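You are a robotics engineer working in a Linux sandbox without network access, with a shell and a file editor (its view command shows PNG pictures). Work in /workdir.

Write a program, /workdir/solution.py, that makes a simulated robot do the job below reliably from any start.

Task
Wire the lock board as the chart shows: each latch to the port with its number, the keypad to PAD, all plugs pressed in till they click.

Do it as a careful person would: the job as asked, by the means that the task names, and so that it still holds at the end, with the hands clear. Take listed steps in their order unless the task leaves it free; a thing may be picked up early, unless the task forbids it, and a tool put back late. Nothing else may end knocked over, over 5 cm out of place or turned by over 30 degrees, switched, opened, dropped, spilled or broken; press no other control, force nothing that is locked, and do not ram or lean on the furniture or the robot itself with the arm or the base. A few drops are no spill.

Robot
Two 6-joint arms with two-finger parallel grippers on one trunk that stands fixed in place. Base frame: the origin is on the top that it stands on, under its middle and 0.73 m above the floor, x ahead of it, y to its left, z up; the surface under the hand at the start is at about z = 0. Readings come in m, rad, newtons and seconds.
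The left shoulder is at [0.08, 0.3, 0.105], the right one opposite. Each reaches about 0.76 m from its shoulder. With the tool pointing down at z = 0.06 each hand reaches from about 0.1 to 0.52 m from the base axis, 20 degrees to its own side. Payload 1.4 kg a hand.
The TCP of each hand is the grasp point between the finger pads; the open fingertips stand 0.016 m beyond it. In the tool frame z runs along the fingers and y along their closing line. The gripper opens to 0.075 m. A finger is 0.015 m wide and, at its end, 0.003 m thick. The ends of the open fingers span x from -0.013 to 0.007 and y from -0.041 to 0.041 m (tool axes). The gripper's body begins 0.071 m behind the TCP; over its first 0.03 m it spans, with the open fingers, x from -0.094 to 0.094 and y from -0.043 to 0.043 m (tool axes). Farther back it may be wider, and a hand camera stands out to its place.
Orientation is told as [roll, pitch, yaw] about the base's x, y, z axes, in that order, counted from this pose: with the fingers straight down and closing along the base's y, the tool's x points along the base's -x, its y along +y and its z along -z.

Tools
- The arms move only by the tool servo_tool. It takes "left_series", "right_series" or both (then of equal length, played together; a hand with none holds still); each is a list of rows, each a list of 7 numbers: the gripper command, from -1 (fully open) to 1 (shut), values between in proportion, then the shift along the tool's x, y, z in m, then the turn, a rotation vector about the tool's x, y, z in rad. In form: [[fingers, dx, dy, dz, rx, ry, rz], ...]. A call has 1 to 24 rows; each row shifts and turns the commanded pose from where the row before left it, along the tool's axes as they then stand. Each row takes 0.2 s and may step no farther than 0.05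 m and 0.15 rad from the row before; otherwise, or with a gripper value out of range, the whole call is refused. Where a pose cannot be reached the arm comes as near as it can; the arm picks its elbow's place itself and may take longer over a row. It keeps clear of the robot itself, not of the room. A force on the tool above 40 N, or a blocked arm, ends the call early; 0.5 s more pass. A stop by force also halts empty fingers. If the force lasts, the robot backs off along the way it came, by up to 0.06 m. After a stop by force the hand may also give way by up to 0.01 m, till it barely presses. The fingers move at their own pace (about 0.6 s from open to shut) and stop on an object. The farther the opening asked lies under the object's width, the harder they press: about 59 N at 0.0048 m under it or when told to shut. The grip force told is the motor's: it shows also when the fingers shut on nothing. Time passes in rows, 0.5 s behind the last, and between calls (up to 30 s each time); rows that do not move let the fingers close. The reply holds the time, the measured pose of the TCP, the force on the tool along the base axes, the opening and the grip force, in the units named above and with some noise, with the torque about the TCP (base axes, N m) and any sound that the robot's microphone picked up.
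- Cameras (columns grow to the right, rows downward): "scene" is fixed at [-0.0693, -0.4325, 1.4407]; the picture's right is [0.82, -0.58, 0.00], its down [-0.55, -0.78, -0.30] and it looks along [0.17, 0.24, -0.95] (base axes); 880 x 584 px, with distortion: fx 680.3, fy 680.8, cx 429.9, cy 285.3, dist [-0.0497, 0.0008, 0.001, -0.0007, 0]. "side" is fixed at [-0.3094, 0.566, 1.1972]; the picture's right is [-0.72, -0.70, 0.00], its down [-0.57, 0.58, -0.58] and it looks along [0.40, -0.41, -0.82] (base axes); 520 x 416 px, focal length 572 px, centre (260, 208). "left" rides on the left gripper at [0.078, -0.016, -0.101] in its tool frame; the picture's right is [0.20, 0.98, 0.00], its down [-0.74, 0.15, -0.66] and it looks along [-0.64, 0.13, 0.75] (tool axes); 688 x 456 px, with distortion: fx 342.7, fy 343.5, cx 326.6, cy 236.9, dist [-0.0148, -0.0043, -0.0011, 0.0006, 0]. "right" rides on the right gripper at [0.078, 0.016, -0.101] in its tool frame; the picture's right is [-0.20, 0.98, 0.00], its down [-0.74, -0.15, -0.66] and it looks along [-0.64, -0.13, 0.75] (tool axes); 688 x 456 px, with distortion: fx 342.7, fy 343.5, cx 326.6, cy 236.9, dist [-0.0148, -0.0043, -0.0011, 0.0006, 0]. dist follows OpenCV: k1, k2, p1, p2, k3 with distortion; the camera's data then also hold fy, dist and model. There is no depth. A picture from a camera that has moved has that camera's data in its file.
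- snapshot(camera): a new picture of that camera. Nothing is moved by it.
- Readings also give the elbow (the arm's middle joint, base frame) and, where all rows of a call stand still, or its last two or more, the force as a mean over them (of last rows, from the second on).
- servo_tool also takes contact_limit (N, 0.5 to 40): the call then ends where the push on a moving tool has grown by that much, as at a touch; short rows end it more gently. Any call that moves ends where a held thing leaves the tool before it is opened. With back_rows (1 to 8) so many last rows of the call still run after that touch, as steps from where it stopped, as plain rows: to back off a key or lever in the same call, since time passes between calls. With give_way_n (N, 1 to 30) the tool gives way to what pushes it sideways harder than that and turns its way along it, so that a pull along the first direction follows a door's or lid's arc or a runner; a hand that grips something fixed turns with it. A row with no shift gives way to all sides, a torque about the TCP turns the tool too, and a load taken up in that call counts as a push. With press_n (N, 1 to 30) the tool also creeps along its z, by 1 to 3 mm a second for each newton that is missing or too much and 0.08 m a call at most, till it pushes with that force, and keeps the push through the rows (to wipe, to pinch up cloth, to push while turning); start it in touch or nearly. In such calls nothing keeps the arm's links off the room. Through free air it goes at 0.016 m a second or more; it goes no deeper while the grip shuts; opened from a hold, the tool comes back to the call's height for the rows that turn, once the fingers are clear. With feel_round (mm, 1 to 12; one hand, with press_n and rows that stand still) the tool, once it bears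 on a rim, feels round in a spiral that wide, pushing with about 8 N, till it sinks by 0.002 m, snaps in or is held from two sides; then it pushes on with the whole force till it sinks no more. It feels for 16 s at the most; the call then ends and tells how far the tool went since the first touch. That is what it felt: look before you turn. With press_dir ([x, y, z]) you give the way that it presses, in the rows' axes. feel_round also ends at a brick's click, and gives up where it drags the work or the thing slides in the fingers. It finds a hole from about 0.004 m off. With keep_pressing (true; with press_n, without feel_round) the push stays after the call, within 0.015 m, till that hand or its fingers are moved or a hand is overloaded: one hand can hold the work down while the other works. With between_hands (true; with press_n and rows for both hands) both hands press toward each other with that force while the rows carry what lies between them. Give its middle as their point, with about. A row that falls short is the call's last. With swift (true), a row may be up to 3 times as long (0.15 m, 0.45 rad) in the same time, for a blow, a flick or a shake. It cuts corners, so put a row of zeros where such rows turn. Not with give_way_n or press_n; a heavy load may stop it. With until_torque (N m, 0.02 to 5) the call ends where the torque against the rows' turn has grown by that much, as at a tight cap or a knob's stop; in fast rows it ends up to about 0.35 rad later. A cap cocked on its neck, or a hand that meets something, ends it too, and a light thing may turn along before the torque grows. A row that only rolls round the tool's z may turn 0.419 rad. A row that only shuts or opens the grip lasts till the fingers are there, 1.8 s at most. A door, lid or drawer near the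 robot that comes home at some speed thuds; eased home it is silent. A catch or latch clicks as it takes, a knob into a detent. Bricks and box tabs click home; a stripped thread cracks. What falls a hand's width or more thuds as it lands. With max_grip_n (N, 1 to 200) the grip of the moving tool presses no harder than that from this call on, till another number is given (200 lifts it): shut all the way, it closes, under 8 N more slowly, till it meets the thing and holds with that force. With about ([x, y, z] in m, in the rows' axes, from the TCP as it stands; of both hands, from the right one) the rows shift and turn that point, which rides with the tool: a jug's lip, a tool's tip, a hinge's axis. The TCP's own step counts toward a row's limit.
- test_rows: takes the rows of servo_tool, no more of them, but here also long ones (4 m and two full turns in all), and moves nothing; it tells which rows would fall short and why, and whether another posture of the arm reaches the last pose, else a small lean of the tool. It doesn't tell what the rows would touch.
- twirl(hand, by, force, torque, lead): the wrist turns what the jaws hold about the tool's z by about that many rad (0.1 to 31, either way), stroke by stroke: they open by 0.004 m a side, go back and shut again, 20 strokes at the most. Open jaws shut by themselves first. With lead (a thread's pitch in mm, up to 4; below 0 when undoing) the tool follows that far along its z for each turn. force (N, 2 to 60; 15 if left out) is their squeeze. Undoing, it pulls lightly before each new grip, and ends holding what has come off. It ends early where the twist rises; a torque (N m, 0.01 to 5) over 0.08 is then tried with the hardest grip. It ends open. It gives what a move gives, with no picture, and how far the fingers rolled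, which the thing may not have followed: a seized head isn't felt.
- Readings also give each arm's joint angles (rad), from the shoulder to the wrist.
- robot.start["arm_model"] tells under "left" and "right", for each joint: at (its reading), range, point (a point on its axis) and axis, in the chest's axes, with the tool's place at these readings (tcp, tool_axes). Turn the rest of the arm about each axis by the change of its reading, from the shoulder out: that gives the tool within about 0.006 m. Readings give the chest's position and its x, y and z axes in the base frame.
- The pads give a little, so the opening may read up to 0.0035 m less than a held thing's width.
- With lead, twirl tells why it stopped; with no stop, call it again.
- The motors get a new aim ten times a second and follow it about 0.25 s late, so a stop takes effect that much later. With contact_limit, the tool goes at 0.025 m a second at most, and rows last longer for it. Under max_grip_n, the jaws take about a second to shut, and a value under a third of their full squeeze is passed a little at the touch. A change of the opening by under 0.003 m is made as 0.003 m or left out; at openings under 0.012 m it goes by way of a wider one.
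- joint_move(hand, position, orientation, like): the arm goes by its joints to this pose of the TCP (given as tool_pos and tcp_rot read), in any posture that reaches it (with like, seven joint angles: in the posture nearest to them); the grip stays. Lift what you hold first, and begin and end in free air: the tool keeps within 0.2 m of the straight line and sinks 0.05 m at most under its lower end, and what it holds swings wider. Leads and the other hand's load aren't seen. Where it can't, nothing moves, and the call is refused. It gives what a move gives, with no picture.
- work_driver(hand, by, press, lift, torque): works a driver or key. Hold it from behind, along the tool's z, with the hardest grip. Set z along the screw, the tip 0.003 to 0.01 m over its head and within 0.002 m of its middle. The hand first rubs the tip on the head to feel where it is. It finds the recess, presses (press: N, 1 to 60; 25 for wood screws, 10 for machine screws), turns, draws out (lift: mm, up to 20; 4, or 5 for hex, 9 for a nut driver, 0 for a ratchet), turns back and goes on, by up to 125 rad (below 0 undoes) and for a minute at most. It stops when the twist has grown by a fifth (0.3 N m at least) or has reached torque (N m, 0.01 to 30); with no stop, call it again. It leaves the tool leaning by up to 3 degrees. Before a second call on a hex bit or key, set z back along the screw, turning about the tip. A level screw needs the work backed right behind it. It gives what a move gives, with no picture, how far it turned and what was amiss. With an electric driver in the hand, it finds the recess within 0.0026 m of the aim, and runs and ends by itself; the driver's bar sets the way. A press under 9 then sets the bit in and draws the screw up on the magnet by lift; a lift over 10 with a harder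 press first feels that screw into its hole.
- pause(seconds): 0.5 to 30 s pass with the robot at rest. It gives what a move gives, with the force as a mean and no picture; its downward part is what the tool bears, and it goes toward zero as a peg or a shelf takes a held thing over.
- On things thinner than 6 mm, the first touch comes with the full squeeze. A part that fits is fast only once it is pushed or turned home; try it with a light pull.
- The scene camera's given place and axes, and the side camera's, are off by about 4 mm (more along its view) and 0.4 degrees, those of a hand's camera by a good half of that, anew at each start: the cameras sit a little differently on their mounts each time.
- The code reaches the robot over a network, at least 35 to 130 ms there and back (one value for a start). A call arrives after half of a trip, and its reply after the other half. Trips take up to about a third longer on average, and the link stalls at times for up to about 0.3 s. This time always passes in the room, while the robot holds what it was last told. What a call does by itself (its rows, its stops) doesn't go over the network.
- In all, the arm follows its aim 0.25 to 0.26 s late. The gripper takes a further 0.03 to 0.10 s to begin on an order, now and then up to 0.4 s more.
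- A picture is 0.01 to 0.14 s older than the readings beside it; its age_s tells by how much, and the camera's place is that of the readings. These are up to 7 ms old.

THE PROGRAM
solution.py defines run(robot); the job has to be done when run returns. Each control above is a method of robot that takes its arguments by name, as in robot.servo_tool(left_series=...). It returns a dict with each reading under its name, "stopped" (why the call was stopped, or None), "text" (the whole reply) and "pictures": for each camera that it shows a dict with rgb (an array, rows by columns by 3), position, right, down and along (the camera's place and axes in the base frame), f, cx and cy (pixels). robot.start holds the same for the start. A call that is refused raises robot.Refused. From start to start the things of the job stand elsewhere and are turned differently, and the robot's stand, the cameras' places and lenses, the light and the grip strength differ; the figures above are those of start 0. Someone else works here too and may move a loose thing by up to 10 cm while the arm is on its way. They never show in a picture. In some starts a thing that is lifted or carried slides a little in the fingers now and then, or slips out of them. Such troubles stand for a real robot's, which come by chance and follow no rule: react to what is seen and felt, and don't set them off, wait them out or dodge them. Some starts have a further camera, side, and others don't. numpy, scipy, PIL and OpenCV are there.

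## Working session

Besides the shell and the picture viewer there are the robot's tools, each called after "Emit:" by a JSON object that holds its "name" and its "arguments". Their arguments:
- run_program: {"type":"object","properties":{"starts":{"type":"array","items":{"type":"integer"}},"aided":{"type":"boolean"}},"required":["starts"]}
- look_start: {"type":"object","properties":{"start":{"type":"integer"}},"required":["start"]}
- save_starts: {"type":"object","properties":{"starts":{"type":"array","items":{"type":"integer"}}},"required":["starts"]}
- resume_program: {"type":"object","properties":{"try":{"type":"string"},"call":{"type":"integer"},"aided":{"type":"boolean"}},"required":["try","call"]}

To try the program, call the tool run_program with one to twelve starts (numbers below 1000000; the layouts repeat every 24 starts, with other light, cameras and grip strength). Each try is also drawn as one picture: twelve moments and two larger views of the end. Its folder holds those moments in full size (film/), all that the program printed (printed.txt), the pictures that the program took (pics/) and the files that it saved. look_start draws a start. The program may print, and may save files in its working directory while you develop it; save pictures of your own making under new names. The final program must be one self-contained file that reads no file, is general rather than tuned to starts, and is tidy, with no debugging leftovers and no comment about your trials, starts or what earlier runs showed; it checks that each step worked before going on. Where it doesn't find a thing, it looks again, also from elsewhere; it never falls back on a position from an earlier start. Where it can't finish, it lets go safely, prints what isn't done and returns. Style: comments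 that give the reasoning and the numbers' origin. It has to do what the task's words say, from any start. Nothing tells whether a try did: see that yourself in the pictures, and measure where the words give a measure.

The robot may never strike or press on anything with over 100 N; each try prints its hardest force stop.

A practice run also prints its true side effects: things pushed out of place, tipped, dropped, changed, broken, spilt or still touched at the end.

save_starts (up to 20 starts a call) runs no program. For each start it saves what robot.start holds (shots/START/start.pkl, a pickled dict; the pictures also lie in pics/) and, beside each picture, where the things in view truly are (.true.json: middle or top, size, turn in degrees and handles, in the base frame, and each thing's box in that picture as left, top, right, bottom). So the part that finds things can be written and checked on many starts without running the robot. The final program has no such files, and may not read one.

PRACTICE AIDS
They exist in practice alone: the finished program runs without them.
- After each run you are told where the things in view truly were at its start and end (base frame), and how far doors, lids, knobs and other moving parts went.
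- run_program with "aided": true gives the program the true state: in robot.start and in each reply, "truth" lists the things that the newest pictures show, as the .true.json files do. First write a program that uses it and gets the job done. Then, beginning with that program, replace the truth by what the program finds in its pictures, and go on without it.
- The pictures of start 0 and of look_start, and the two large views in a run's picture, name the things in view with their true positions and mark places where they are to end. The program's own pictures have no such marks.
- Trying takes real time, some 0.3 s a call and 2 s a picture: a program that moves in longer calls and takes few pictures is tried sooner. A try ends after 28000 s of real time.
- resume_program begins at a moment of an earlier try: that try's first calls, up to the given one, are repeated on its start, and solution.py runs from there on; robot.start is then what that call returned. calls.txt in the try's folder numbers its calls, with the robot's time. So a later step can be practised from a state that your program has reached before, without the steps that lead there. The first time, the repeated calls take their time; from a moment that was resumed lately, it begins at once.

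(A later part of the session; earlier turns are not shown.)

```bash
cd /workdir; cat src/40_arm.py src/35_fingers.py src/90_run.py dev/dbg.py
```

```text
# ---------------------------------------------------------------------------
# An arm that learns where it truly is
# ---------------------------------------------------------------------------

# How far each joint trails its command while it moves (rad), and how stiff it is (N m / rad);
# both fitted to the joints' readings against their commands.
FRICTION = np.array([0.0045, 0.012, 0.0, 0.007, 0.010, 0.008, 0.008])
STIFFNESS = np.array([80, 80, np.inf, 80, 20, 20, 20])
SPRING = 300                              # N/m: about what these come to at the fingertips
# The unknowns between readings and truth, with their spread: six joint offsets, the give of
# shoulder and elbow with reach, the plate's place, and a small rest (shift, turn) that holds
# only near the pose where it was seen.
ERROR_SPREAD = np.array([0.03, 0.02, 0.02, 0.04, 0.04, 0.05, 0.03, 0.03, 0.012, 0.012, 0.001,
                         0.001, 0.001, 0.001, 0.005, 0.005, 0.005])
LOCAL = slice(11, 17)
FULL_OPENING = 0.075


class Setback(Exception):
    """A step did not work out; the job goes on from what is then seen."""


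class Arm:
    def __init__(self, robot, hand):
        self.robot, self.hand = robot, hand
        self.mount, self.mount_measured = camera_mount(hand), False
        self.error, self.cov = np.zeros(len(ERROR_SPREAD)), np.diag(ERROR_SPREAD ** 2)
        self.grip = -1.0
        self.heard = ""
        self.q = None
        self.read(robot.start)
        self.command = self.q                   # the joint angles last commanded
        self.open_view = self.masked(robot.start["pictures"][hand])     # what the open fingers leave free

    # -- where the hand is

    def read(self, reply):
        h = self.hand
        R = Rotation.from_euler("xyz", reply[h + "_tcp_rot"]).as_matrix() @ TOOL_DOWN
        # The pose is read more finely than the joints.
        q = inverse(h, np.array(reply[h + "_tool_pos"]), R)
        coarse = np.array(reply[h + "_joint angles"])
        q = q if q is not None and np.abs(q - coarse).max() < 0.02 else coarse
        if self.q is not None:
            kept = np.ones(len(self.error))
            kept[LOCAL] = np.exp(-norm(q - self.q) / 0.6)
            self.error *= kept
            self.cov = self.cov * np.outer(kept, kept) + np.diag((1 - kept ** 2) * ERROR_SPREAD ** 2)
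        self.q = q
        self.opening = reply[h + "_grip_width"]
        self.span = self.opening + reply[h + "_grasp_force"] / 59000     # the pads give by 1 mm for 59 N
        self.heard += str(reply.get("heard", ""))
        self.reply = reply
        return reply

    def true_pose(self, q, error=None):
        error = self.error if error is None else error
        _, _, (shoulder, elbow, _, wrist) = forward(self.hand, q)
        offset = np.array([*error[:2], 0.0, *error[2:6]])
        offset[1] += error[6] * (np.hypot(*(wrist - shoulder)[:2]) - 0.3)
        offset[3] += error[7] * (np.hypot(*(wrist - elbow)[:2]) - 0.25)
        p, R, _ = forward(self.hand, q + offset)
        return p + error[8:11] + error[11:14], rot(error[14:17]) @ R

    @property
    def pose(self):
        return self.true_pose(self.q)

    def at(self, point):
        """Where a point that rides with the tool is."""
        p, R = self.pose
        return p + R @ point

    def joints_for(self, p, R, rounds=3):
        """The readings at which the tool truly has this pose; None if the arm is too short."""
        aim_p, aim_R = p, R
        for _ in range(rounds):
            q = inverse(self.hand, aim_p, aim_R)
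            if q is None:
                return None
            got_p, got_R = self.true_pose(q)
            aim_p, aim_R = aim_p + p - got_p, R @ got_R.T @ aim_R
        return inverse(self.hand, aim_p, aim_R)

    def camera_pose(self, error=None):
        p, R = self.true_pose(self.q, error)
        return R @ self.mount[0], p + R @ self.mount[1]

    def filtered(self, misfit, noise, loose):
        """The error and its covariance after a measurement; misfits beyond `loose` fade out."""
        x, prior = self.error.copy(), np.linalg.inv(self.cov)
        for scale in (8 * loose, 4 * loose, 2 * loose, loose, loose):
            e, J = misfit(x), slope(misfit, x, 1e-4)
            w = 1 / (noise ** 2 * (1 + (e / scale) ** 2) ** 2)
            information = prior + J.T @ (J * w[:, None])
            x -= np.linalg.solve(information, J.T @ (w * e) + prior @ (x - self.error))
        return x, np.linalg.inv(information)

    def picture(self):
        return self.masked(self.robot.snapshot(camera=self.hand)["pictures"][self.hand])

    def masked(self, picture):
        """The picture as a View from the camera's true place, with the hand's own parts masked."""
        if not self.mount_measured and self.opening > 0.03:
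            place = measure_mount(View(picture), self.mount, self.opening)
            if place is not None:
                self.mount, self.mount_measured = (self.mount[0], place), True
        view = View(picture).seen_from(self.camera_pose())
        for polygon in finger_outlines(view, self.mount, self.opening):
            cv2.fillConvexPoly(view.free, np.round(polygon).astype(np.int32), 0.0)
        view.free[355:] = 0                     # the gripper's rails fill the picture's foot
        return view

    def sight_plate(self, view, plate):
        """Correct the arm's error by the plate's landmarks; gives how many of them agree."""
        def centre(error):
            p, R = self.true_pose(self.q, error)
            return p + R[:, 2] * max(p[2], 0.0)

        if view.shows([plate.point(x, y) for x, y, _, _ in MARKS]).sum() < 3:
            return 0
        J = slope(centre, self.error, 1e-4)
        doubt = 1000 * np.sqrt(np.trace(J @ self.cov @ J.T))
        error, cov, agree = self.error, self.cov, 0
        if doubt > 8:
            _, seen = search_plate(view, plate.origin, (0.07, 0.07), plate.yaw)
            points, pixels = seen.marks_in(view, 9.0)
            points = plate.point(*seen.local(points).T)
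        else:
            points, pixels = plate.marks_in(view, 3 * doubt + 3)
        for final in (False, True):
            if len(points) < 3:
                agree = 0
                break

            def misfit(x):
                return (view.project(points, self.camera_pose(x)) - pixels).ravel()

            error, cov = self.filtered(misfit, 0.3, 1.5)
            agree = int((np.linalg.norm(misfit(error).reshape(-1, 2), axis=1) < 1.2).sum())
            if not final:
                view.R, view.t = self.camera_pose(error)
                points, pixels = plate.marks_in(view, 2.4)
        if agree >= (3 if doubt <= 8 else 7):
            self.error, self.cov = error, cov
        else:
            agree = 0
        view.R, view.t = self.camera_pose()
        return agree

    # -- moving

    def send(self, joints, **options):
        """Command these joint angles in turn, in rows within the servo's limits."""
        rows = []
        last_p, last_R, _ = forward(self.hand, self.command)
        for q in np.clip(joints, Q_LOW + 0.002, Q_HIGH - 0.002):
            p, R, _ = forward(self.hand, q)
            turn = rot_vector(last_R.T @ R)
            n = int(max(norm(p - last_p) / 0.049, norm(turn) / 0.148)) + 1
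            rows += [[float(v) for v in (self.grip, *(last_R @ rot(turn * k / n)).T @ (p - last_p) / n, *turn / n)]
                     for k in range(n)]
            last_p, last_R, self.command = p, R, q
        for i in range(0, len(rows), 24):
            try:
                reply = self.read(self.robot.servo_tool(**{self.hand + "_series": rows[i:i + 24]}, **options))
                stopped, short = reply["stopped"], "out of reach" in reply["text"]
            except self.robot.Refused as why:
                stopped, short = why, False
            if stopped or short:
                missed = norm(self.command - self.q) > 0.1 or i + 24 < len(rows)
                self.rebase()
                if stopped or missed:
                    raise Setback(f"the {self.hand} arm was stopped: {stopped or 'out of reach'}")

    def rebase(self):
        """Make the commanded pose known again, by a joint move to where the arm is."""
        self.command = np.clip(self.q, Q_LOW + 0.01, Q_HIGH - 0.01)
        p, R, _ = forward(self.hand, self.command)
        angles = Rotation.from_matrix(R @ TOOL_DOWN).as_euler("xyz")
        self.read(self.robot.joint_move(hand=self.hand, position=p.tolist(), orientation=angles.tolist(),
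                                        like=self.command.tolist()))

    def open_to(self, width):
        """The fingers' opening from the next move on; 0 shuts them."""
        self.grip = 1 - 2 * width / FULL_OPENING

    def wait(self, rows=1, **options):
        self.send([self.command] * rows, **options)

    def check_reach(self, joints):
        if min(map(joint_margin, joints)) < -0.05:
            raise Setback(f"the {self.hand} arm does not reach")

    def through(self, joints, **options):
        """Follow joint waypoints, each joint led by its friction so that it arrives."""
        self.check_reach(joints)
        commands, last, lead = [], self.q, np.clip(self.command - self.q, -2.5 * FRICTION, 2.5 * FRICTION)
        for q in joints:
            way, moving = np.sign(q - last), np.abs(q - last) > 0.0012
            # A joint that already pulls the right way keeps the lead that it has shown to need.
            lead = np.where(moving, way * np.where(way * lead > 0.7 * FRICTION, way * lead, FRICTION), lead)
            last = np.where(moving, q, last)
            commands.append(q + lead)
        self.send(commands, **options)

    def move(self, *poses, step=0.03, **options):
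        """Go in straight lines through `poses`, by `step` in a row at most."""
        joints, (last_p, last_R) = [], self.pose
        for p, R in poses:
            turn = rot_vector(R @ last_R.T)
            n = int(max(norm(p - last_p) / step, norm(turn) / 0.125)) + 1
            joints += [self.joints_for(last_p + (p - last_p) * k / n, rot(turn * k / n) @ last_R)
                       for k in range(1, n + 1)]
            last_p, last_R = p, R
        self.through(joints, **options)

    def settle(self, pose, point, tolerance, tries):
        """Nudge the joints until the tool's `point` is within the tolerance of its aim."""
        for _ in range(tries):
            if norm((pose[0] + pose[1] @ point - self.at(point)) * [1, 1, 0.6]) < tolerance:
                break
            self.move(pose)

    def spring(self, q, point, force):
        """How far beyond `q` the soft joints have to be commanded for `point` to push with `force`."""
        def place(q):
            p, R, _ = forward(self.hand, q)
            return p + R @ point

        return force @ slope(place, q, 1e-4) / STIFFNESS

    def bear(self, poses, point, force, rows=2):
        """Go through poses at which `point` pushes with `force`."""
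        joints = [self.joints_for(*pose) for pose in poses]
        self.check_reach(joints)
        lead = self.spring(joints[-1], point, force) + FRICTION * np.tanh((joints[-1] - self.q) / 0.002)
        self.ramp([q + lead for q in joints], [rows] * len(joints))

    def relax(self):
        self.ramp([self.q], [2])

    def ramp(self, stops, rows):
        self.send([q for a, b, n in zip([self.command, *stops], stops, rows) for q in np.linspace(a, b, n + 1)[1:]])

    def land(self, q, descent, point):
        """Lift `point` and stand it down with 3.5 N about where the joint angles `q` put it.

        `descent` is the joints' way for the last 14 mm down. Every joint comes from the same side
        each time, from beyond its play of 0.01 rad, so the point misses by the same each time.
        """
        way = np.where(descent < 0, -1, 1) * (FRICTION > 0)
        lead, run_up = way * FRICTION, way * np.maximum(np.abs(descent), 0.015)
        over = q - 0.3 * descent + lead
        self.ramp([self.q - 0.7 * descent - lead, q - run_up - lead, over, over, q + 0.2 * descent + lead,
                   q + 0.2 * descent + lead + self.spring(q, point, -3.5 * UP)], [2, 2, 3, 1, 2, 1])
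# ---------------------------------------------------------------------------
# The fingers in the hand's own picture
# ---------------------------------------------------------------------------

# A finger's cross-sections (z, x from, x to, y from, y to; y from its pad), fitted to its outline.
FINGER = np.array([[14.2, -5.5, 6.4, 0.0, 2.9],
                   [-12.9, -29.4, 6.7, 0.8, 7.5],
                   [-61.8, -62.4, 7.0, 4.3, 27.8]]) / 1000


def finger_parts(opening):
    return [np.array([[x, s * (opening / 2 + y), z]
                      for z, *xs, y0, y1 in FINGER[k:k + 2] for x in xs for y in (y0, y1)])
            for s in (1, -1) for k in (0, 1)]


def camera_mount(hand):
    """The hand camera's nominal axes and place in the tool frame, from the robot's data."""
    s = SIDE[hand]
    along = np.array([-0.6428, 0.1332 * s, 0.7544])
    right = np.array([0.2029 * s, 0.9792, 0.0])
    along /= norm(along)
    right -= along * (right @ along)
    right /= norm(right)
    return np.array([right, np.cross(along, right), along]).T, np.array([0.0782, -0.0162 * s, -0.1013])


def finger_outlines(view, mount, opening):
    return [hull(view.project(part, mount)) for part in finger_parts(opening)]


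def measure_mount(view, mount, opening):
    """The camera's true place on the hand, from the dark fingers' outline; None if unclear."""
    grey = cv2.GaussianBlur(view.rgb.astype(np.float32).max(2), (0, 0), 0.6)
    R, place = mount
    for reach in (14, 5, 2):
        outlines = finger_outlines(view, (R, place), opening)
        points, normals = (np.vstack(a) for a in zip(*(along_outline(o, 2.0, 1.0) for o in outlines)))
        # The model is good for the fingers' front halves, which lie above the picture's lower third.
        keep = (np.min([outside(o, points + normals) for o in outlines], 0) > 0.5) & (points[:, 1] < 290)
        steps = np.arange(-reach - 3, reach + 3.1, 0.5)
        across, edges = profiles(grey, points[keep], normals[keep], steps), []
        # The fingers' grey level goes with the exposure, and their lit faces are lighter than the rest.
        lit = 1.4 * np.median(across.min(1)) + 25
        for point, normal, v in zip(points[keep], normals[keep], across):
            rise = np.where(v[:-4] < lit, np.log(v[4:] + 5) - np.log(v[:-4] + 5), 0)
            i = rise[3:-4].argmax() + 5
            if v[i + 5] > 1.45 * v[i - 5] + 10:
                dark = 1 - np.clip((v[i - 4:i + 5] - v[i - 5]) / (v[i + 5] - v[i - 5]), 0, 1)
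                edges.append(point + normal * (steps[i - 4] - 0.25 + 0.5 * dark.sum()))
        if len(edges) < 100:
            return None

        def misfit(place):
            return np.min([outside(o, np.array(edges)) for o in finger_outlines(view, (R, place), opening)], 0)

        place = robust_fit(misfit, mount[1], [0.003] * 3, 0.25 * reach, place)
    return place if np.median(np.abs(misfit(place))) < 0.6 else None


def run(robot):
    job = Job(robot)
    try:
        job.prepare()
    except Setback as why:
        print("Nothing is wired:", why)
        return
    job.work()
    missing = [socket for socket in SOCKETS if socket not in job.room.seated or socket in job.raised]
    print("Not done: no plug is home in " + ", ".join(missing) if missing else "All plugs have clicked home.")
import pickle, time, traceback, os, functools
np.set_printoptions(precision=1, suppress=True, linewidth=220)
D = np.degrees
G = dict(calls=0, t=0.0, n=0, job=None, w0=time.time(), view=None, truth=None)

def log(*a):
    with open("log.txt", "a") as f:
        print(f"[{G['calls']:4d} {G['t']:6.1f} w{time.time() - G['w0']:4.0f}]", *a, file=f)

class Proxy:
    def __init__(self, robot):
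        self._r = robot; self.start = robot.start; self.Refused = robot.Refused
    def __getattr__(self, name):
        def call(**kw):
            r = getattr(self._r, name)(**kw)
            G['calls'] += 1; G['t'] = r.get("time_s", G['t'])
            if r.get("heard") or r.get("stopped"): log("   !!", name, "heard", r.get("heard"), "stopped", r.get("stopped"))
            if "out of reach" in r.get("text", ""): log("   !! short", [l for l in r["text"].splitlines() if "out of reach" in l][0][-130:])
            if name == "snapshot": G['truth'] = r.get("truth")
            return r
        return call

def loc(p): return G['job'].room.plate.local(p) + [0, 0, 18]
def hs(h): return f"(x{h.place[0]*1000:.1f} y{h.place[1]*1000:.1f} z{h.place[2]*1000:.1f} a{D(h.angle):.0f}{'' if h.across else ' n'})"
def ps(p): return f"{p.kind[0]}{loc(p.place)} hd{D(np.arctan2(p.nose[1], p.nose[0])):.0f} tl{D(np.arccos(-p.nose[2])):.0f} y{abs(p.axes[2,1]):.1f} q{p.quality:.2f}"
def pos(pose): return f"{loc(pose[0])} f{D(facing_of(pose[1])):.0f} t{D(np.arcsin(pose[1][:, 2] @ heading(facing_of(pose[1])))):.0f} r{D(np.arcsin(pose[1][2, 1])):.0f}"
def near_truth(arm, p):
    out = []
    for t in G['truth'] or []:
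        if t["name"].endswith("plug"):
            c = np.array(t["centre"]) + arm.error[8:11]
            if norm(c - p) < 0.025: out.append(f"TRUE{loc(c)} hd{t['yaw'] - 90:.0f} tl{t['tilt']}")
    return " ".join(out)

def wrap_method(cls, name, before=None, after=None):
    old = getattr(cls, name)
    @functools.wraps(old)
    def new(self, *a, **k):
        if before: before(self, *a, **k)
        r = old(self, *a, **k)
        if after: after(self, r, *a, **k)
        return r
    setattr(cls, name, new)

def save_view(arm, view):
    G['n'] += 1; G['view'] = view
    os.makedirs("v", exist_ok=True)
    pickle.dump(dict(png=cv2.imencode(".png", view.rgb)[1], K=view.K, dist=view.dist, R=view.R, t=view.t, hand=arm.hand, mount=arm.mount,
                     opening=arm.opening, truth=G['truth'], error=arm.error.copy(), q=arm.q, command=arm.command, plate=(G['job'].room.plate.origin, G['job'].room.plate.yaw), pose=arm.pose), open(f"v/{G['n']:03d}.pkl", "wb"))

_sp = Arm.sight_plate
def sight(self, view, plate):
    p0 = self.at(GRIP); n = _sp(self, view, plate); save_view(self, view)
    log(f"  v{G['n']} {self.hand} {pos(self.pose)} marks {n} d{(self.at(GRIP) - p0) * 1000}", f"TIP {loc(self.at(G['tip']))}" if G.get('tip') is not None else "")
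    return n
Arm.sight_plate = sight

_fh = fit_held
def fit_held(view, guess, *a):
    q, h = _fh(view, guess, *a); arm = G['job'].active
    log(f"    held {hs(h)} q{q:.2f} guess {hs(guess)} span {arm.span*1000:.1f} tip {loc(arm.at(h.tip))} mid {loc(arm.at(h.place))}", near_truth(arm, arm.at(h.place)))
    return q, h

_pi = plugs_in
def plugs_in(*a, **k):
    t = time.process_time(); r = _pi(*a, **k)
    log(f"    plugs ({time.process_time() - t:.1f}s)", "; ".join(ps(p) for p in r)[:400]); return r

def checkpoint(job, *a):
    job.pending = list(a) if isinstance(a[0], Planner) else None
    if job.pending: a[0].known = {}
    robot = job.robot
    job.robot = None
    for arm in job.arms.values(): arm.robot = None; arm.open_view.rgb = arm.open_view.rgb[:1, :1]; arm.reply = {k: v for k, v in arm.reply.items() if k != "pictures"}
    def plain(o):
        if isinstance(o, (Job, Arm, Room, Plate, Plug, Planner, Held, View)): return ("OBJ", type(o).__name__, id(o), plain(o.__dict__))
        if isinstance(o, dict): return {k: plain(v) for k, v in o.items()}
        if isinstance(o, list): return [plain(v) for v in o]
        return o
    pickle.dump((plain(job), G['calls'], G['n']), open(f"cp{G['calls']:04d}.pkl", "wb"))
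    job.robot = robot
    for arm in job.arms.values(): arm.robot = robot
    log("  cp", "source", loc(a[0].source)) if job.pending else log("=== CONNECT", *a)

def restore(path, robot):
    data, G['calls'], G['n'] = pickle.load(open(path, "rb")); made = {}
    def live(o):
        if isinstance(o, tuple) and len(o) == 4 and isinstance(o[0], str) and o[0] == "OBJ":
            if o[2] not in made:
                cls = globals()[o[1]]; made[o[2]] = cls.__new__(cls); made[o[2]].__dict__.update({'ground': 0.0} if cls is Plug else {}, **live(o[3]))
            return made[o[2]]
        if isinstance(o, dict): return {k: live(v) for k, v in o.items()}
        if isinstance(o, list): return [live(v) for v in o]
        return o
    job = live(data); job.robot = robot
    for arm in job.arms.values(): arm.robot = robot
    return job

wrap_method(Job, "connect", before=checkpoint)
wrap_method(Job, "seat", before=checkpoint)
wrap_method(Job, "prepare", after=lambda s, r: log("plate", s.room.plate.origin * 1000, D(s.room.plate.yaw), "chart", s.room.chart, "spots", len(s.spots), "mounts", [a.mount[1] * 1000 for a in s.arms.values()]))
wrap_method(Job, "best_of", after=lambda s, r, plugs, *a: log(f"  best of {len(plugs)}: {r[0]:.1f}", *((ps(r[2].plug), r[1].arm.hand, pos(r[2].pose(r[2].plug))) if r[1] else ())))
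wrap_method(Job, "track", after=lambda s, r, *a: log("    track", ps(r), near_truth(s.active, r.place)))
wrap_method(Job, "turn", before=lambda s, arm, t, h: log(f"  TURN {hs(t.held)} -> {D(t.angle):.0f} at {loc(t.spot)} way {t.way} tilts {D(np.array(t.tilts))}"))
wrap_method(Job, "insert", before=lambda s, arm, socket, held, facing, *a: log(f"  INSERT {socket} {hs(held)} facing {D(facing):.0f}"))
wrap_method(Job, "recover", before=lambda s: log("  RECOVER", traceback.format_exc().strip().splitlines()[-1] if "Setback" in traceback.format_exc().strip().splitlines()[-1] else traceback.format_exc()))
wrap_method(Planner, "grasp", after=lambda s, r, plug, *a, **k: k.get("near") is not None and log(f"    grasp {r[0]:.1f}", *((pos(r[1].pose(plug)), hs(r[1].held), r[1].opening) if r[1] else ())))
def bear_log(arm, r, poses, point, force, *a):
    log("      bear", force, "aim", loc(poses[-1][0] + poses[-1][1] @ point), "got", loc(arm.at(point)), "F", np.array(arm.reply[arm.hand + "_ft_force"]), "rot", D(rot_vector(arm.pose[1] @ poses[-1][1].T)))
wrap_method(Arm, "bear", after=bear_log)
wrap_method(Arm, "land", before=lambda s, q, d, point: G.update(tip=point), after=lambda s, r, q, d, point: log("      land", loc(s.at(point)), "F", np.array(s.reply[s.hand + "_ft_force"])))
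wrap_method(Job, "enter", after=lambda s, r, *a: G.update(tip=None))
wrap_method(Job, "lay_out", before=lambda s, *a: log("  LAYOUT", *a))
wrap_method(Job, "laying", after=lambda s, r, *a: log("  LAYING", loc(r[0]) if r else None))
wrap_method(Arm, "settle", after=lambda s, r, pose, point, *a: log("      settled off", (s.at(point) - pose[0] - pose[1] @ point) * 1000))
wrap_method(Job, "follow_cord", after=lambda s, r, *a: log("  END", ps(r) if r else None))
wrap_method(Room, "hanging", after=lambda s, r, arm, place, *a: log("    hang", loc(place), r is not None))
_tc = trace_cord
def trace_cord(*a):
    r = _tc(*a); log("    trace", *[f"{loc(a[3][k].place)} {r[1][k]:.2f};" for k in np.argsort(r[1])[:3]], f"last {loc(r[0][-1])} zmax {r[0][:, 2].max() * 1000:.0f}"); return r
_cg = Job.check_grip
def check_grip(arm):
    if not 0.0132 < arm.span < 0.0156: log("    bad grip", arm.opening, arm.span)
    _cg(arm)
Job.check_grip = staticmethod(check_grip)
wrap_method(Job, "gauged", after=lambda s, r, arm, held: log("    GAUGED", hs(r), "tip", loc(arm.at(r.tip))))
_route = Room.route
def route(self, arm, goal, height):
    j, g = _route(self, arm, goal, height)
    if g < 0.008: log(f"    route gap {g*1000:.0f}")
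    return j, g
Room.route = route

_fp = search_plate
def search_plate(*a):
    r = _fp(*a); log(f"  plate score {r[0]:.2f}", r[1].origin * 1000, D(r[1].yaw)); return r
_ro = rise_of
def rise_of(view, plug):
    r = _ro(view, plug)
    tr = [t["centre"][2] for t in G['truth'] or [] if t["name"].endswith("plug") and norm(np.array(t["centre"]) + G['job'].active.error[8:11] - plug.place) < 0.02]
    name = [k for k, v in G['job'].room.seated.items() if v is plug][0]
    if r: log(f"    rise {name}: {r[0] * 1000:.2f} w{r[1]:.1f}", tr)
    return r
wrap_method(Job, "inspect", before=lambda s: checkpoint(s, "inspect"), after=lambda s, r: log("  RAISED", {k: round(v * 1000, 1) for k, v in s.raised.items()}))
wrap_method(Job, "press_home", before=lambda s, socket: checkpoint(s, "press", socket))

class Enough(BaseException): pass
SETBACKS = 16
PRESET = {}

def run(robot):
    robot = Proxy(robot); G['w0'] = time.time()
    try:
        if RESUME:
            paths = ['/workdir/runs/' + p for p in RESUME.split(',')]
            miss = lambda p: sum(norm(a.q - robot.start[h + "_joint angles"]) for h, a in restore(p, robot).arms.items())
            job = G['job'] = restore(min(paths, key=miss), robot)
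            job.__dict__.setdefault("raised", {}); job.__dict__.setdefault("presses", dict.fromkeys(SOCKETS, 0))
            for k in job.tries: job.tries[k] = PRESET.get(k, job.tries[k])
        else:
            job = G['job'] = Job(robot)
        if LIMIT:
            count = [0]
            def stop(*a):
                count[0] += 1
                if count[0] > LIMIT: checkpoint(job, "stop"); raise Enough
            wrap_method(Job, "connect", before=stop)
        bad = [0]
        def many(*a):
            bad[0] += 1
            if bad[0] > SETBACKS: log("  RECOVER (last)", traceback.format_exc().strip().splitlines()[-1]); raise Enough
        wrap_method(Job, "recover", before=many)
        wrap_method(Job, "lay_out", before=lambda *a: bad.__setitem__(0, bad[0] + 0.5))
        if not RESUME: job.prepare()
        elif getattr(job, "pending", None):
            job.attempt(job.seat, *job.pending)
        job.work()
    except Enough:
        pass
    except Exception:
        log(traceback.format_exc()); print(traceback.format_exc()[-150:])
    log("END seated", list(job.room.seated)); print("seated", len(job.room.seated), "t", G['t'], "wall", round(time.time() - G['w0']))
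```

```bash
cd /workdir; W=200 dev/lg.sh 043_start92 | grep "CONNECT\|RECOVER\|!! .*stopped s\|pop\|LAYING\|END\|RAISED\|rise" | tail -90; cat dev/lg.sh dev/f.sh
```

```text
[ 753 1101.2] rise latch 1: 0.07 w11.9 [0.032]
[ 753 1101.2] rise port 1: 0.46 w7.7 [0.032]
[ 753 1101.2] rise latch 3: -0.56 w4.0 [0.031]
[ 753 1101.2] rise port 3: 0.15 w15.4 [0.032]
[ 753 1101.2] rise latch 5: -0.60 w18.8 [0.032]
[ 753 1101.2] RAISED {'port 6': np.float64(1.3), 'port 5': np.float64(1.8)}
[ 753 1101.2] === CONNECT press port 6
[ 767 1120.6] === CONNECT press port 5
[ 782 1138.8] === CONNECT inspect
[ 784 1141.4] rise keypad: -0.57 w6.0 []
[ 784 1141.4] rise PAD: 0.31 w6.0 []
[ 784 1141.4] rise latch 2: -0.40 w7.3 [0.031]
[ 784 1141.4] rise port 2: -0.03 w4.4 [0.031]
[ 784 1141.4] rise latch 4: -0.01 w11.3 [0.031]
[ 784 1141.4] rise latch 6: -0.57 w8.8 []
[ 784 1141.4] rise port 6: 0.87 w8.4 []
[ 784 1141.4] rise latch 1: 0.21 w5.5 [0.032]
[ 784 1141.4] rise port 1: 0.61 w5.1 [0.032]
[ 784 1141.4] rise latch 3: -0.65 w2.6 [0.031]
[ 784 1141.4] rise port 3: 0.23 w4.3 [0.032]
[ 784 1141.4] rise latch 5: -0.14 w8.8 [0.032]
[ 784 1141.4] rise port 5: 1.95 w2.8 [0.034]
[ 786 1143.1] rise PAD: -0.13 w15.2 []
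[ 786 1143.1] rise port 2: 0.62 w9.8 [0.031]
[ 786 1143.1] rise port 4: 0.07 w9.6 [0.032]
[ 786 1143.1] rise port 6: 1.42 w17.0 []
[ 786 1143.1] rise latch 1: 0.35 w8.5 [0.032]
[ 786 1143.1] rise port 1: 1.23 w11.2 [0.032]
[ 786 1143.1] rise latch 3: -0.24 w5.1 [0.031]
[ 786 1143.1] rise port 3: 0.29 w15.5 [0.032]
[ 786 1143.1] rise latch 5: -0.11 w12.9 [0.032]
[ 786 1143.1] rise port 5: 1.59 w11.0 [0.034]
[ 786 1143.1] RAISED {'port 6': np.float64(1.2), 'port 5': np.float64(1.6)}
[ 786 1143.1] === CONNECT press port 6
[ 796 1159.0] !! servo_tool heard pop stopped None
[ 812 1177.8] === CONNECT press port 5
[ 822 1190.0] !! servo_tool heard pop stopped None
[ 836 1209.4] === CONNECT inspect
[ 838 1211.0] rise keypad: -0.51 w6.3 []
[ 838 1211.0] rise PAD: 0.57 w6.7 []
[ 838 1211.0] rise latch 2: -0.23 w6.7 [0.031]
[ 838 1211.0] rise port 2: 0.46 w4.3 [0.031]
[ 838 1211.0] rise latch 4: 0.09 w10.6 [0.031]
[ 838 1211.0] rise latch 6: -0.63 w10.2 []
[ 838 1211.0] rise latch 1: 0.43 w5.2 [0.032]
[ 838 1211.0] rise port 1: 1.09 w5.5 [0.032]
[ 838 1211.0] rise latch 3: -0.73 w2.2 [0.031]
[ 838 1211.0] rise port 3: 0.30 w4.6 [0.032]
[ 838 1211.0] rise latch 5: 0.30 w8.4 [0.032]
[ 838 1211.0] rise port 6: 0.31 w8.5 []
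[ 838 1211.0] rise port 5: 3.39 w5.4 [0.034]
[ 840 1213.0] rise PAD: -0.08 w15.8 []
[ 840 1213.0] rise port 2: -0.00 w8.5 [0.031]
[ 840 1213.0] rise port 4: -0.04 w8.1 [0.032]
[ 840 1213.0] rise latch 1: 0.50 w8.7 [0.032]
[ 840 1213.0] rise port 1: 1.12 w11.0 [0.032]
[ 840 1213.0] rise latch 3: 0.00 w4.4 [0.031]
[ 840 1213.0] rise port 3: 0.21 w12.8 [0.032]
[ 840 1213.0] rise latch 5: 0.11 w13.0 [0.032]
[ 840 1213.0] rise port 6: 0.44 w21.9 []
[ 840 1213.0] rise port 5: 3.32 w12.3 [0.034]
[ 840 1213.0] RAISED {'port 5': np.float64(3.3)}
[ 840 1213.0] === CONNECT press port 5
[ 854 1229.5] === CONNECT inspect
[ 856 1231.1] rise keypad: -0.75 w6.1 []
[ 856 1231.1] rise PAD: 0.58 w7.4 []
[ 856 1231.1] rise latch 2: -0.22 w6.9 [0.031]
[ 856 1231.1] rise port 2: 0.19 w4.9 [0.031]
[ 856 1231.1] rise latch 4: 0.12 w10.8 [0.031]
[ 856 1231.1] rise port 4: 0.96 w5.3 [0.032]
[ 856 1231.1] rise latch 6: -0.52 w10.2 []
[ 856 1231.1] rise latch 1: 0.37 w5.3 [0.032]
[ 856 1231.1] rise port 1: 0.75 w4.2 [0.032]
[ 856 1231.1] rise latch 3: -0.95 w2.1 [0.031]
[ 856 1231.1] rise port 3: 0.27 w4.5 [0.032]
[ 856 1231.1] rise latch 5: -0.11 w8.8 [0.032]
[ 856 1231.1] rise port 6: 0.39 w9.7 []
[ 856 1231.1] rise port 5: 3.90 w5.5 [0.035]
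[ 858 1232.8] rise PAD: -0.19 w14.4 []
[ 858 1232.8] rise port 2: -0.11 w8.5 [0.031]
[ 858 1232.8] rise port 4: -0.25 w8.1 [0.032]
[ 858 1232.8] rise latch 1: 0.47 w8.2 [0.032]
[ 858 1232.8] rise port 1: 1.05 w12.6 [0.032]
[ 858 1232.8] rise latch 3: -0.13 w4.6 [0.031]
[ 858 1232.8] rise port 3: 0.07 w13.6 [0.032]
[ 858 1232.8] rise latch 5: 0.07 w12.9 [0.032]
[ 858 1232.8] rise port 6: 0.37 w20.1 []
[ 858 1232.8] rise port 5: 4.36 w12.0 [0.035]
[ 858 1232.8] RAISED {'port 5': np.float64(4.1)}
[ 859 1237.2] END seated ['keypad', 'PAD', 'latch 2', 'port 2', 'latch 4', 'port 4', 'latch 6', 'latch 1', 'port 1', 'latch 3', 'port 3', 'latch 5', 'port 6', 'port 5']
#!/bin/bash
# lg.sh RUN [grep-args]
sed 's/ w *[0-9]*\]/]/; s/  */ /g; s/ guess ([^)]*)//; s/ mid \[[^]]*\]//; s/ rot \[[^]]*\]//' /workdir/runs/$1/log.txt | cut -c1-${W:-170}
#!/bin/bash
# f.sh RUN from to
/workdir/dev/lg.sh $1 | awk -v a=$2 -v b=$3 '{n=$2+0; if ($1!="[") n=substr($1,2)+0; if (n>=a && n<=b) print}'
```

```bash
cd /workdir; W=220 dev/f.sh 043_start92 753 859 | grep -v "rise " | head -120
```

```text
[ 753 1101.2] v219 right [-85.8 44.3 159.5] f-120 t-30 r0 marks 5 d[-0.1 -0.1 -0.7] 
[ 753 1101.2] RAISED {'port 6': np.float64(1.3), 'port 5': np.float64(1.8)}
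[ 753 1101.2] === CONNECT press port 6
[ 753 1101.2] best of 1: 1.5 r[-42. -28. 31.] hd0 tl0 y0.0 q1.00 right [-43.8 -31.2 39.9] f-120 t-15 r0
[ 755 1103.5] v220 right [-50.4 -43.5 91.1] f-120 t-15 r0 marks 7 d[-0.2 0.9 0.4] 
[ 755 1103.5] track r[-42. -28. 31.] hd0 tl0 y0.0 q1.00 
[ 755 1103.5] grasp 1.3 [-43.8 -31.2 39.9] f-120 t-15 r0 (x-1.3 y0.0 z9.5 a15) 0.032
[ 757 1105.2] v221 right [-44.1 -37.8 57.3] f-120 t-15 r0 marks 6 d[ 1. -1. 0.1] 
[ 757 1105.2] track r[-42. -28. 31.] hd0 tl0 y0.0 q1.00 
[ 758 1106.6] settled off [-0. 0.7 1.1]
[ 763 1116.2] bear [ -0. -0. -18.] aim [-42. -28. 9.] got [-42.9 -28.8 6.6] F [-0.2 0.3 18.4]
[ 767 1120.6] === CONNECT press port 5
[ 767 1120.6] best of 1: 1.5 r[ 0. -28. 31.] hd0 tl0 y0.0 q1.00 right [ -3.7 -28. 39.9] f180 t-15 r0
[ 769 1123.9] v222 right [-18.9 -27.9 92.8] f-180 t-15 r0 marks 7 d[-1. 0.6 2.5] 
[ 769 1123.9] track r[ 0. -28. 31.] hd0 tl0 y0.0 q1.00 TRUE[ 13.1 -28. 30.8] hd-1 tl4
[ 769 1123.9] grasp 1.4 [ -3.7 -28. 39.9] f180 t-15 r0 (x-1.3 y0.0 z9.5 a15) 0.032
[ 771 1125.7] v223 right [ -6.6 -25.5 59.6] f180 t-15 r0 marks 6 d[ 0.1 0.5 -1. ] 
[ 771 1125.7] track r[ 0. -28. 31.] hd0 tl0 y0.0 q1.00 TRUE[ 14.1 -27.9 30.7] hd-1 tl5
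[ 773 1127.9] settled off [-0.3 -0. 0.4]
[ 778 1134.3] bear [ -0. -0. -18.] aim [ 0. -28. 9.] got [ -1.4 -26.4 6. ] F [ 3.2 2.1 18.4]
[ 782 1138.8] === CONNECT inspect
[ 784 1141.4] v224 right [-156.2 -121.4 151.1] f-120 t-14 r0 marks 10 d[-0. -0.3 0.4] 
[ 786 1143.1] v225 right [-71.2 -42.6 159.7] f-120 t-30 r-0 marks 7 d[-1.1 0.5 0.2] 
[ 786 1143.1] RAISED {'port 6': np.float64(1.2), 'port 5': np.float64(1.6)}
[ 786 1143.1] === CONNECT press port 6
[ 786 1143.1] best of 1: 1.5 r[-42. -28. 31.] hd0 tl0 y0.0 q1.00 right [-43.8 -31.2 39.9] f-120 t-15 r0
[ 788 1145.3] v226 right [-49.6 -42.8 93.8] f-120 t-15 r0 marks 7 d[ 0.7 -0.3 -0.3] 
[ 788 1145.3] track r[-42. -28. 31.] hd0 tl0 y0.0 q1.00 
[ 788 1145.3] grasp 1.3 [-43.8 -31.2 39.9] f-120 t-15 r0 (x-1.3 y0.0 z9.5 a15) 0.032
[ 790 1147.2] v227 right [-44.6 -35.5 58.6] f-120 t-15 r-0 marks 6 d[0.3 0.1 0.5] 
[ 790 1147.2] track r[-42. -28. 31.] hd0 tl0 y0.0 q1.00 
[ 791 1148.6] settled off [ 1.3 -0.7 -0.3]
[ 796 1159.0] !! servo_tool heard pop stopped None
[ 796 1159.0] bear [ 0. 0. 10.] aim [-42. -28. 21.] got [-28.9 -19.9 46.5] F [3.6 3.6 0. ]
[ 798 1159.7] v228 right [-35.4 -25.2 87. ] f-120 t-19 r-2 marks 5 d[-0.8 0.3 -0.5] 
[ 798 1159.7] held (x-2.2 y0.2 z7.0 a12) q0.93 span 14.9 tip [-31.5 -19.6 59.2] 
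[ 798 1159.7] cp source [-42. -28. 31.]
[ 798 1159.7] INSERT port 6 (x-2.2 y0.2 z7.0 a12) facing 225
[ 800 1161.6] v229 right [-37.2 -37. 75.5] f-135 t-12 r0 marks 8 d[-0.4 1.3 0.2] 
[ 800 1161.6] held (x-1.9 y-0.3 z6.8 a11) q0.37 span 14.9 tip [-34.5 -34.6 47.2] 
[ 800 1161.6] held (x0.2 y-0.2 z4.5 a5) q0.42 span 14.9 tip [-34.7 -34.7 49.2] 
[ 803 1164.4] v230 right [-37.1 -38.9 99.8] f-163 t-11 r0 marks 9 d[-0.6 0.4 -0.2] 
[ 803 1164.4] held (x-2.6 y0.0 z7.5 a13) q0.57 span 14.9 tip [-33.8 -37.8 71. ] 
[ 803 1164.4] held (x-2.6 y-0.0 z7.5 a14) q0.59 span 14.9 tip [-34.2 -37.9 70.9] 
[ 804 1168.1] land [-34.7 -36.1 16.3] F [-1.3 -0.6 7.2]
[ 805 1168.1] v231 right [-36.3 -39.7 46. ] f-136 t-13 r-0 marks 6 d[ 1.4 -0.8 1. ] TIP [-33.3 -36.9 17.3]
[ 805 1168.1] held (x-3.3 y-0.2 z8.4 a15) q0.70 span 14.9 tip [-33.2 -37.1 16.5] 
[ 805 1168.1] GAUGED (x-2.5 y-0.1 z6.7 a15) tip [-34.1 -37.7 18. ]
[ 806 1171.3] land [-42.3 -27.8 16.6] F [ 0.3 -1.1 4.9]
[ 807 1171.3] v232 right [-45.1 -30.8 44.3] f-135 t-15 r-0 marks 5 d[ 0.2 -0. -0.2] TIP [-42.1 -27.9 16.4]
[ 808 1173.3] !! servo_tool heard snap stopped None
[ 808 1173.3] bear [ -0. -0. -18.] aim [-42. -28. 9.] got [-43.4 -28.2 6.2] F [ 0.1 -0.5 22. ]
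[ 812 1177.8] === CONNECT press port 5
[ 812 1177.8] best of 1: 1.5 r[ 0. -28. 31.] hd0 tl0 y0.0 q1.00 right [ -3.7 -28. 39.9] f180 t-15 r0
[ 814 1180.3] v233 right [-21.5 -30.4 88.2] f-180 t-14 r-0 marks 10 d[-0.9 0.9 0.3] 
[ 814 1180.3] track r[ 0. -28. 31.] hd0 tl0 y0.0 q1.00 TRUE[ 13.1 -28. 30.6] hd0 tl4
[ 814 1180.3] grasp 1.4 [ -3.7 -28. 39.9] f180 t-15 r0 (x-1.3 y0.0 z9.5 a15) 0.032
[ 816 1182.0] v234 right [ -7.3 -29.4 57.7] f180 t-15 r-0 marks 7 d[0.1 0.3 0.2] 
[ 816 1182.0] track r[ 0. -28. 31.] hd0 tl0 y0.0 q1.00 TRUE[ 13.1 -28. 30.6] hd0 tl4
[ 817 1183.5] settled off [ 0.2 -1.5 1.1]
[ 822 1190.0] !! servo_tool heard pop stopped None
[ 822 1190.0] bear [ 0. 0. 10.] aim [ 0. -28. 21.] got [ 14.5 -17.4 48.9] F [3.8 2.3 0.7]
[ 824 1190.9] v235 right [ 7.2 -21.9 86.2] f-180 t-19 r3 marks 8 d[ 0.4 -1.6 -1.4] 
[ 824 1190.9] held (x-2.6 y-0.2 z7.8 a21) q0.63 span 15.0 tip [ 11.8 -20.7 57.8] TRUE[ 24.1 -21.9 77.6] hd1 tl4
[ 824 1190.9] cp source [ 0. -28. 31.]
[ 824 1190.9] INSERT port 5 (x-2.6 y-0.2 z7.8 a21) facing 225
[ 826 1193.7] v236 right [ 1.5 -36.4 77.1] f-135 t-21 r-0 marks 6 d[-0.6 1.4 0.6] 
[ 826 1193.7] held (x-2.9 y-0.2 z8.2 a21) q0.75 span 15.0 tip [ 5.5 -32.7 48.4] TRUE[ 17.1 -33. 68.6] hd46 tl2
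[ 827 1197.0] land [ 6.4 -33.2 16.2] F [-2.4 -2.2 6.5]
[ 828 1197.0] v237 right [ 4. -38.3 45.3] f-135 t-21 r0 marks 5 d[ 1.7 -1. 0.5] TIP [ 8.2 -34.1 16.7]
[ 828 1197.0] held (x-3.0 y-0.2 z8.4 a22) q0.72 span 14.9 tip [ 8.1 -34.3 16.6] TRUE[ 19.1 -34.9 37.6] hd45 tl1
[ 828 1197.0] GAUGED (x-2.4 y-0.1 z6.6 a22) tip [ 7.2 -35. 18. ]
[ 829 1200.2] land [ 0.3 -27.7 15.9] F [2.3 0.6 6.4]
[ 830 1200.2] v238 right [ -2.9 -30.9 43.1] f-135 t-22 r0 marks 6 d[ 0.2 0.1 -0.1] TIP [ 0.5 -27.5 15.9]
[ 831 1202.3] bear [ -0. -0. -18.] aim [ 0. -28. 9.] got [ -1.4 -27.7 7.7] F [-1.9 -0.2 21. ]
[ 832 1204.1] !! servo_tool heard snap stopped None
[ 832 1204.1] bear [ -0. -0. -26.] aim [ 0. -28. 9.] got [ -4.9 -30.5 0.5] F [-1.8 -1.8 24.9]
[ 836 1209.4] === CONNECT inspect
[ 838 1211.0] v239 right [-159.7 -123. 153. ] f-121 t-15 r0 marks 11 d[-0.3 -0.1 0.1] 
[ 840 1213.0] v240 right [-71. -43.8 160.4] f-120 t-30 r0 marks 6 d[-0.9 0.8 0.4] 
[ 840 1213.0] RAISED {'port 5': np.float64(3.3)}
[ 840 1213.0] === CONNECT press port 5
[ 840 1213.0] best of 1: 1.5 r[ 0. -28. 31.] hd0 tl0 y0.0 q1.00 right [ -2.6 -30.6 39.9] f-135 t-15 r0
[ 842 1215.1] v241 right [-13.2 -39.6 90.4] f-135 t-15 r0 marks 6 d[-0.7 1.3 -0. ] 
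[ 842 1215.1] track r[ 0. -28. 31.] hd0 tl0 y0.0 q1.00 TRUE[ 13.1 -28. 30.5] hd44 tl4
[ 842 1215.1] grasp 1.3 [ -2.6 -30.6 39.9] f-135 t-15 r0 (x-1.3 y0.0 z9.5 a15) 0.032
[ 844 1216.8] v242 right [ -4.7 -35.1 56.9] f-135 t-15 r0 marks 6 d[ 1.4 -1.5 -0.3] 
[ 844 1216.8] track r[ 0. -28. 31.] hd0 tl0 y0.0 q1.00 TRUE[ 13.1 -28. 30.5] hd44 tl4
[ 845 1218.0] settled off [ 0.2 -0.4 0.5]
[ 850 1225.2] bear [ -0. -0. -18.] aim [ 0. -28. 9.] got [ -1.1 -28.4 5.5] F [-2.2 -0.2 17.8]
[ 854 1229.5] === CONNECT inspect
[ 856 1231.1] v243 right [-154.9 -122.7 150.8] f-120 t-15 r0 marks 10 d[-0.3 -0.4 -0. ] 
[ 858 1232.8] v244 right [-72. -44.8 159.6] f-120 t-30 r0 marks 6 d[-1.1 0.8 0.5] 
[ 858 1232.8] RAISED {'port 5': np.float64(4.1)}
[ 859 1237.2] END seated ['keypad', 'PAD', 'latch 2', 'port 2', 'latch 4', 'port 4', 'latch 6', 'latch 1', 'port 1', 'latch 3', 'port 3', 'latch 5', 'port 6', 'port 5']
```

```bash
cd /workdir/dev; cat sv.py | head -30; python3 sv.py 043_start92 219 224 225 233 239 244
```

```text
# show saved views: sv.py RUN n n n [crop]
from env import *
def loadv(run,n):
    d=pickle.load(open(glob.glob(f'/workdir/runs/{run}/v/{n:03d}.pkl')[0],'rb')); v=View.__new__(View)
    v.rgb=cv2.imdecode(d['png'],1); v.K,v.dist,v.R,v.t=d['K'],d['dist'],d['R'],d['t']; v.f=v.K[0,0]; v.cues={}; v.d=d
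    v.free=np.ones(v.rgb.shape[:2],np.float32)
    for polygon in finger_outlines(v,d['mount'],d['opening']): cv2.fillConvexPoly(v.free,np.round(polygon).astype(np.int32),0.0)
    v.free[355:]=0
    return v
def crop(v,k=2.5):
    im=cv2.resize(logshow(v.rgb)[120:310,250:420],None,fx=k,fy=k,interpolation=cv2.INTER_CUBIC); return im
if __name__=='__main__':
    run=sys.argv[1]; c='crop' in sys.argv; ims=[]
    for n in [int(a) for a in sys.argv[2:] if a!='crop']:
        v=loadv(run,n); im=crop(v) if c else v.rgb[:370,:,::-1].copy()
        cv2.putText(im,str(n),(5,20),0,.7,(0,255,255),2); ims.append(im)
    grid(ims,4 if c else 2)
```

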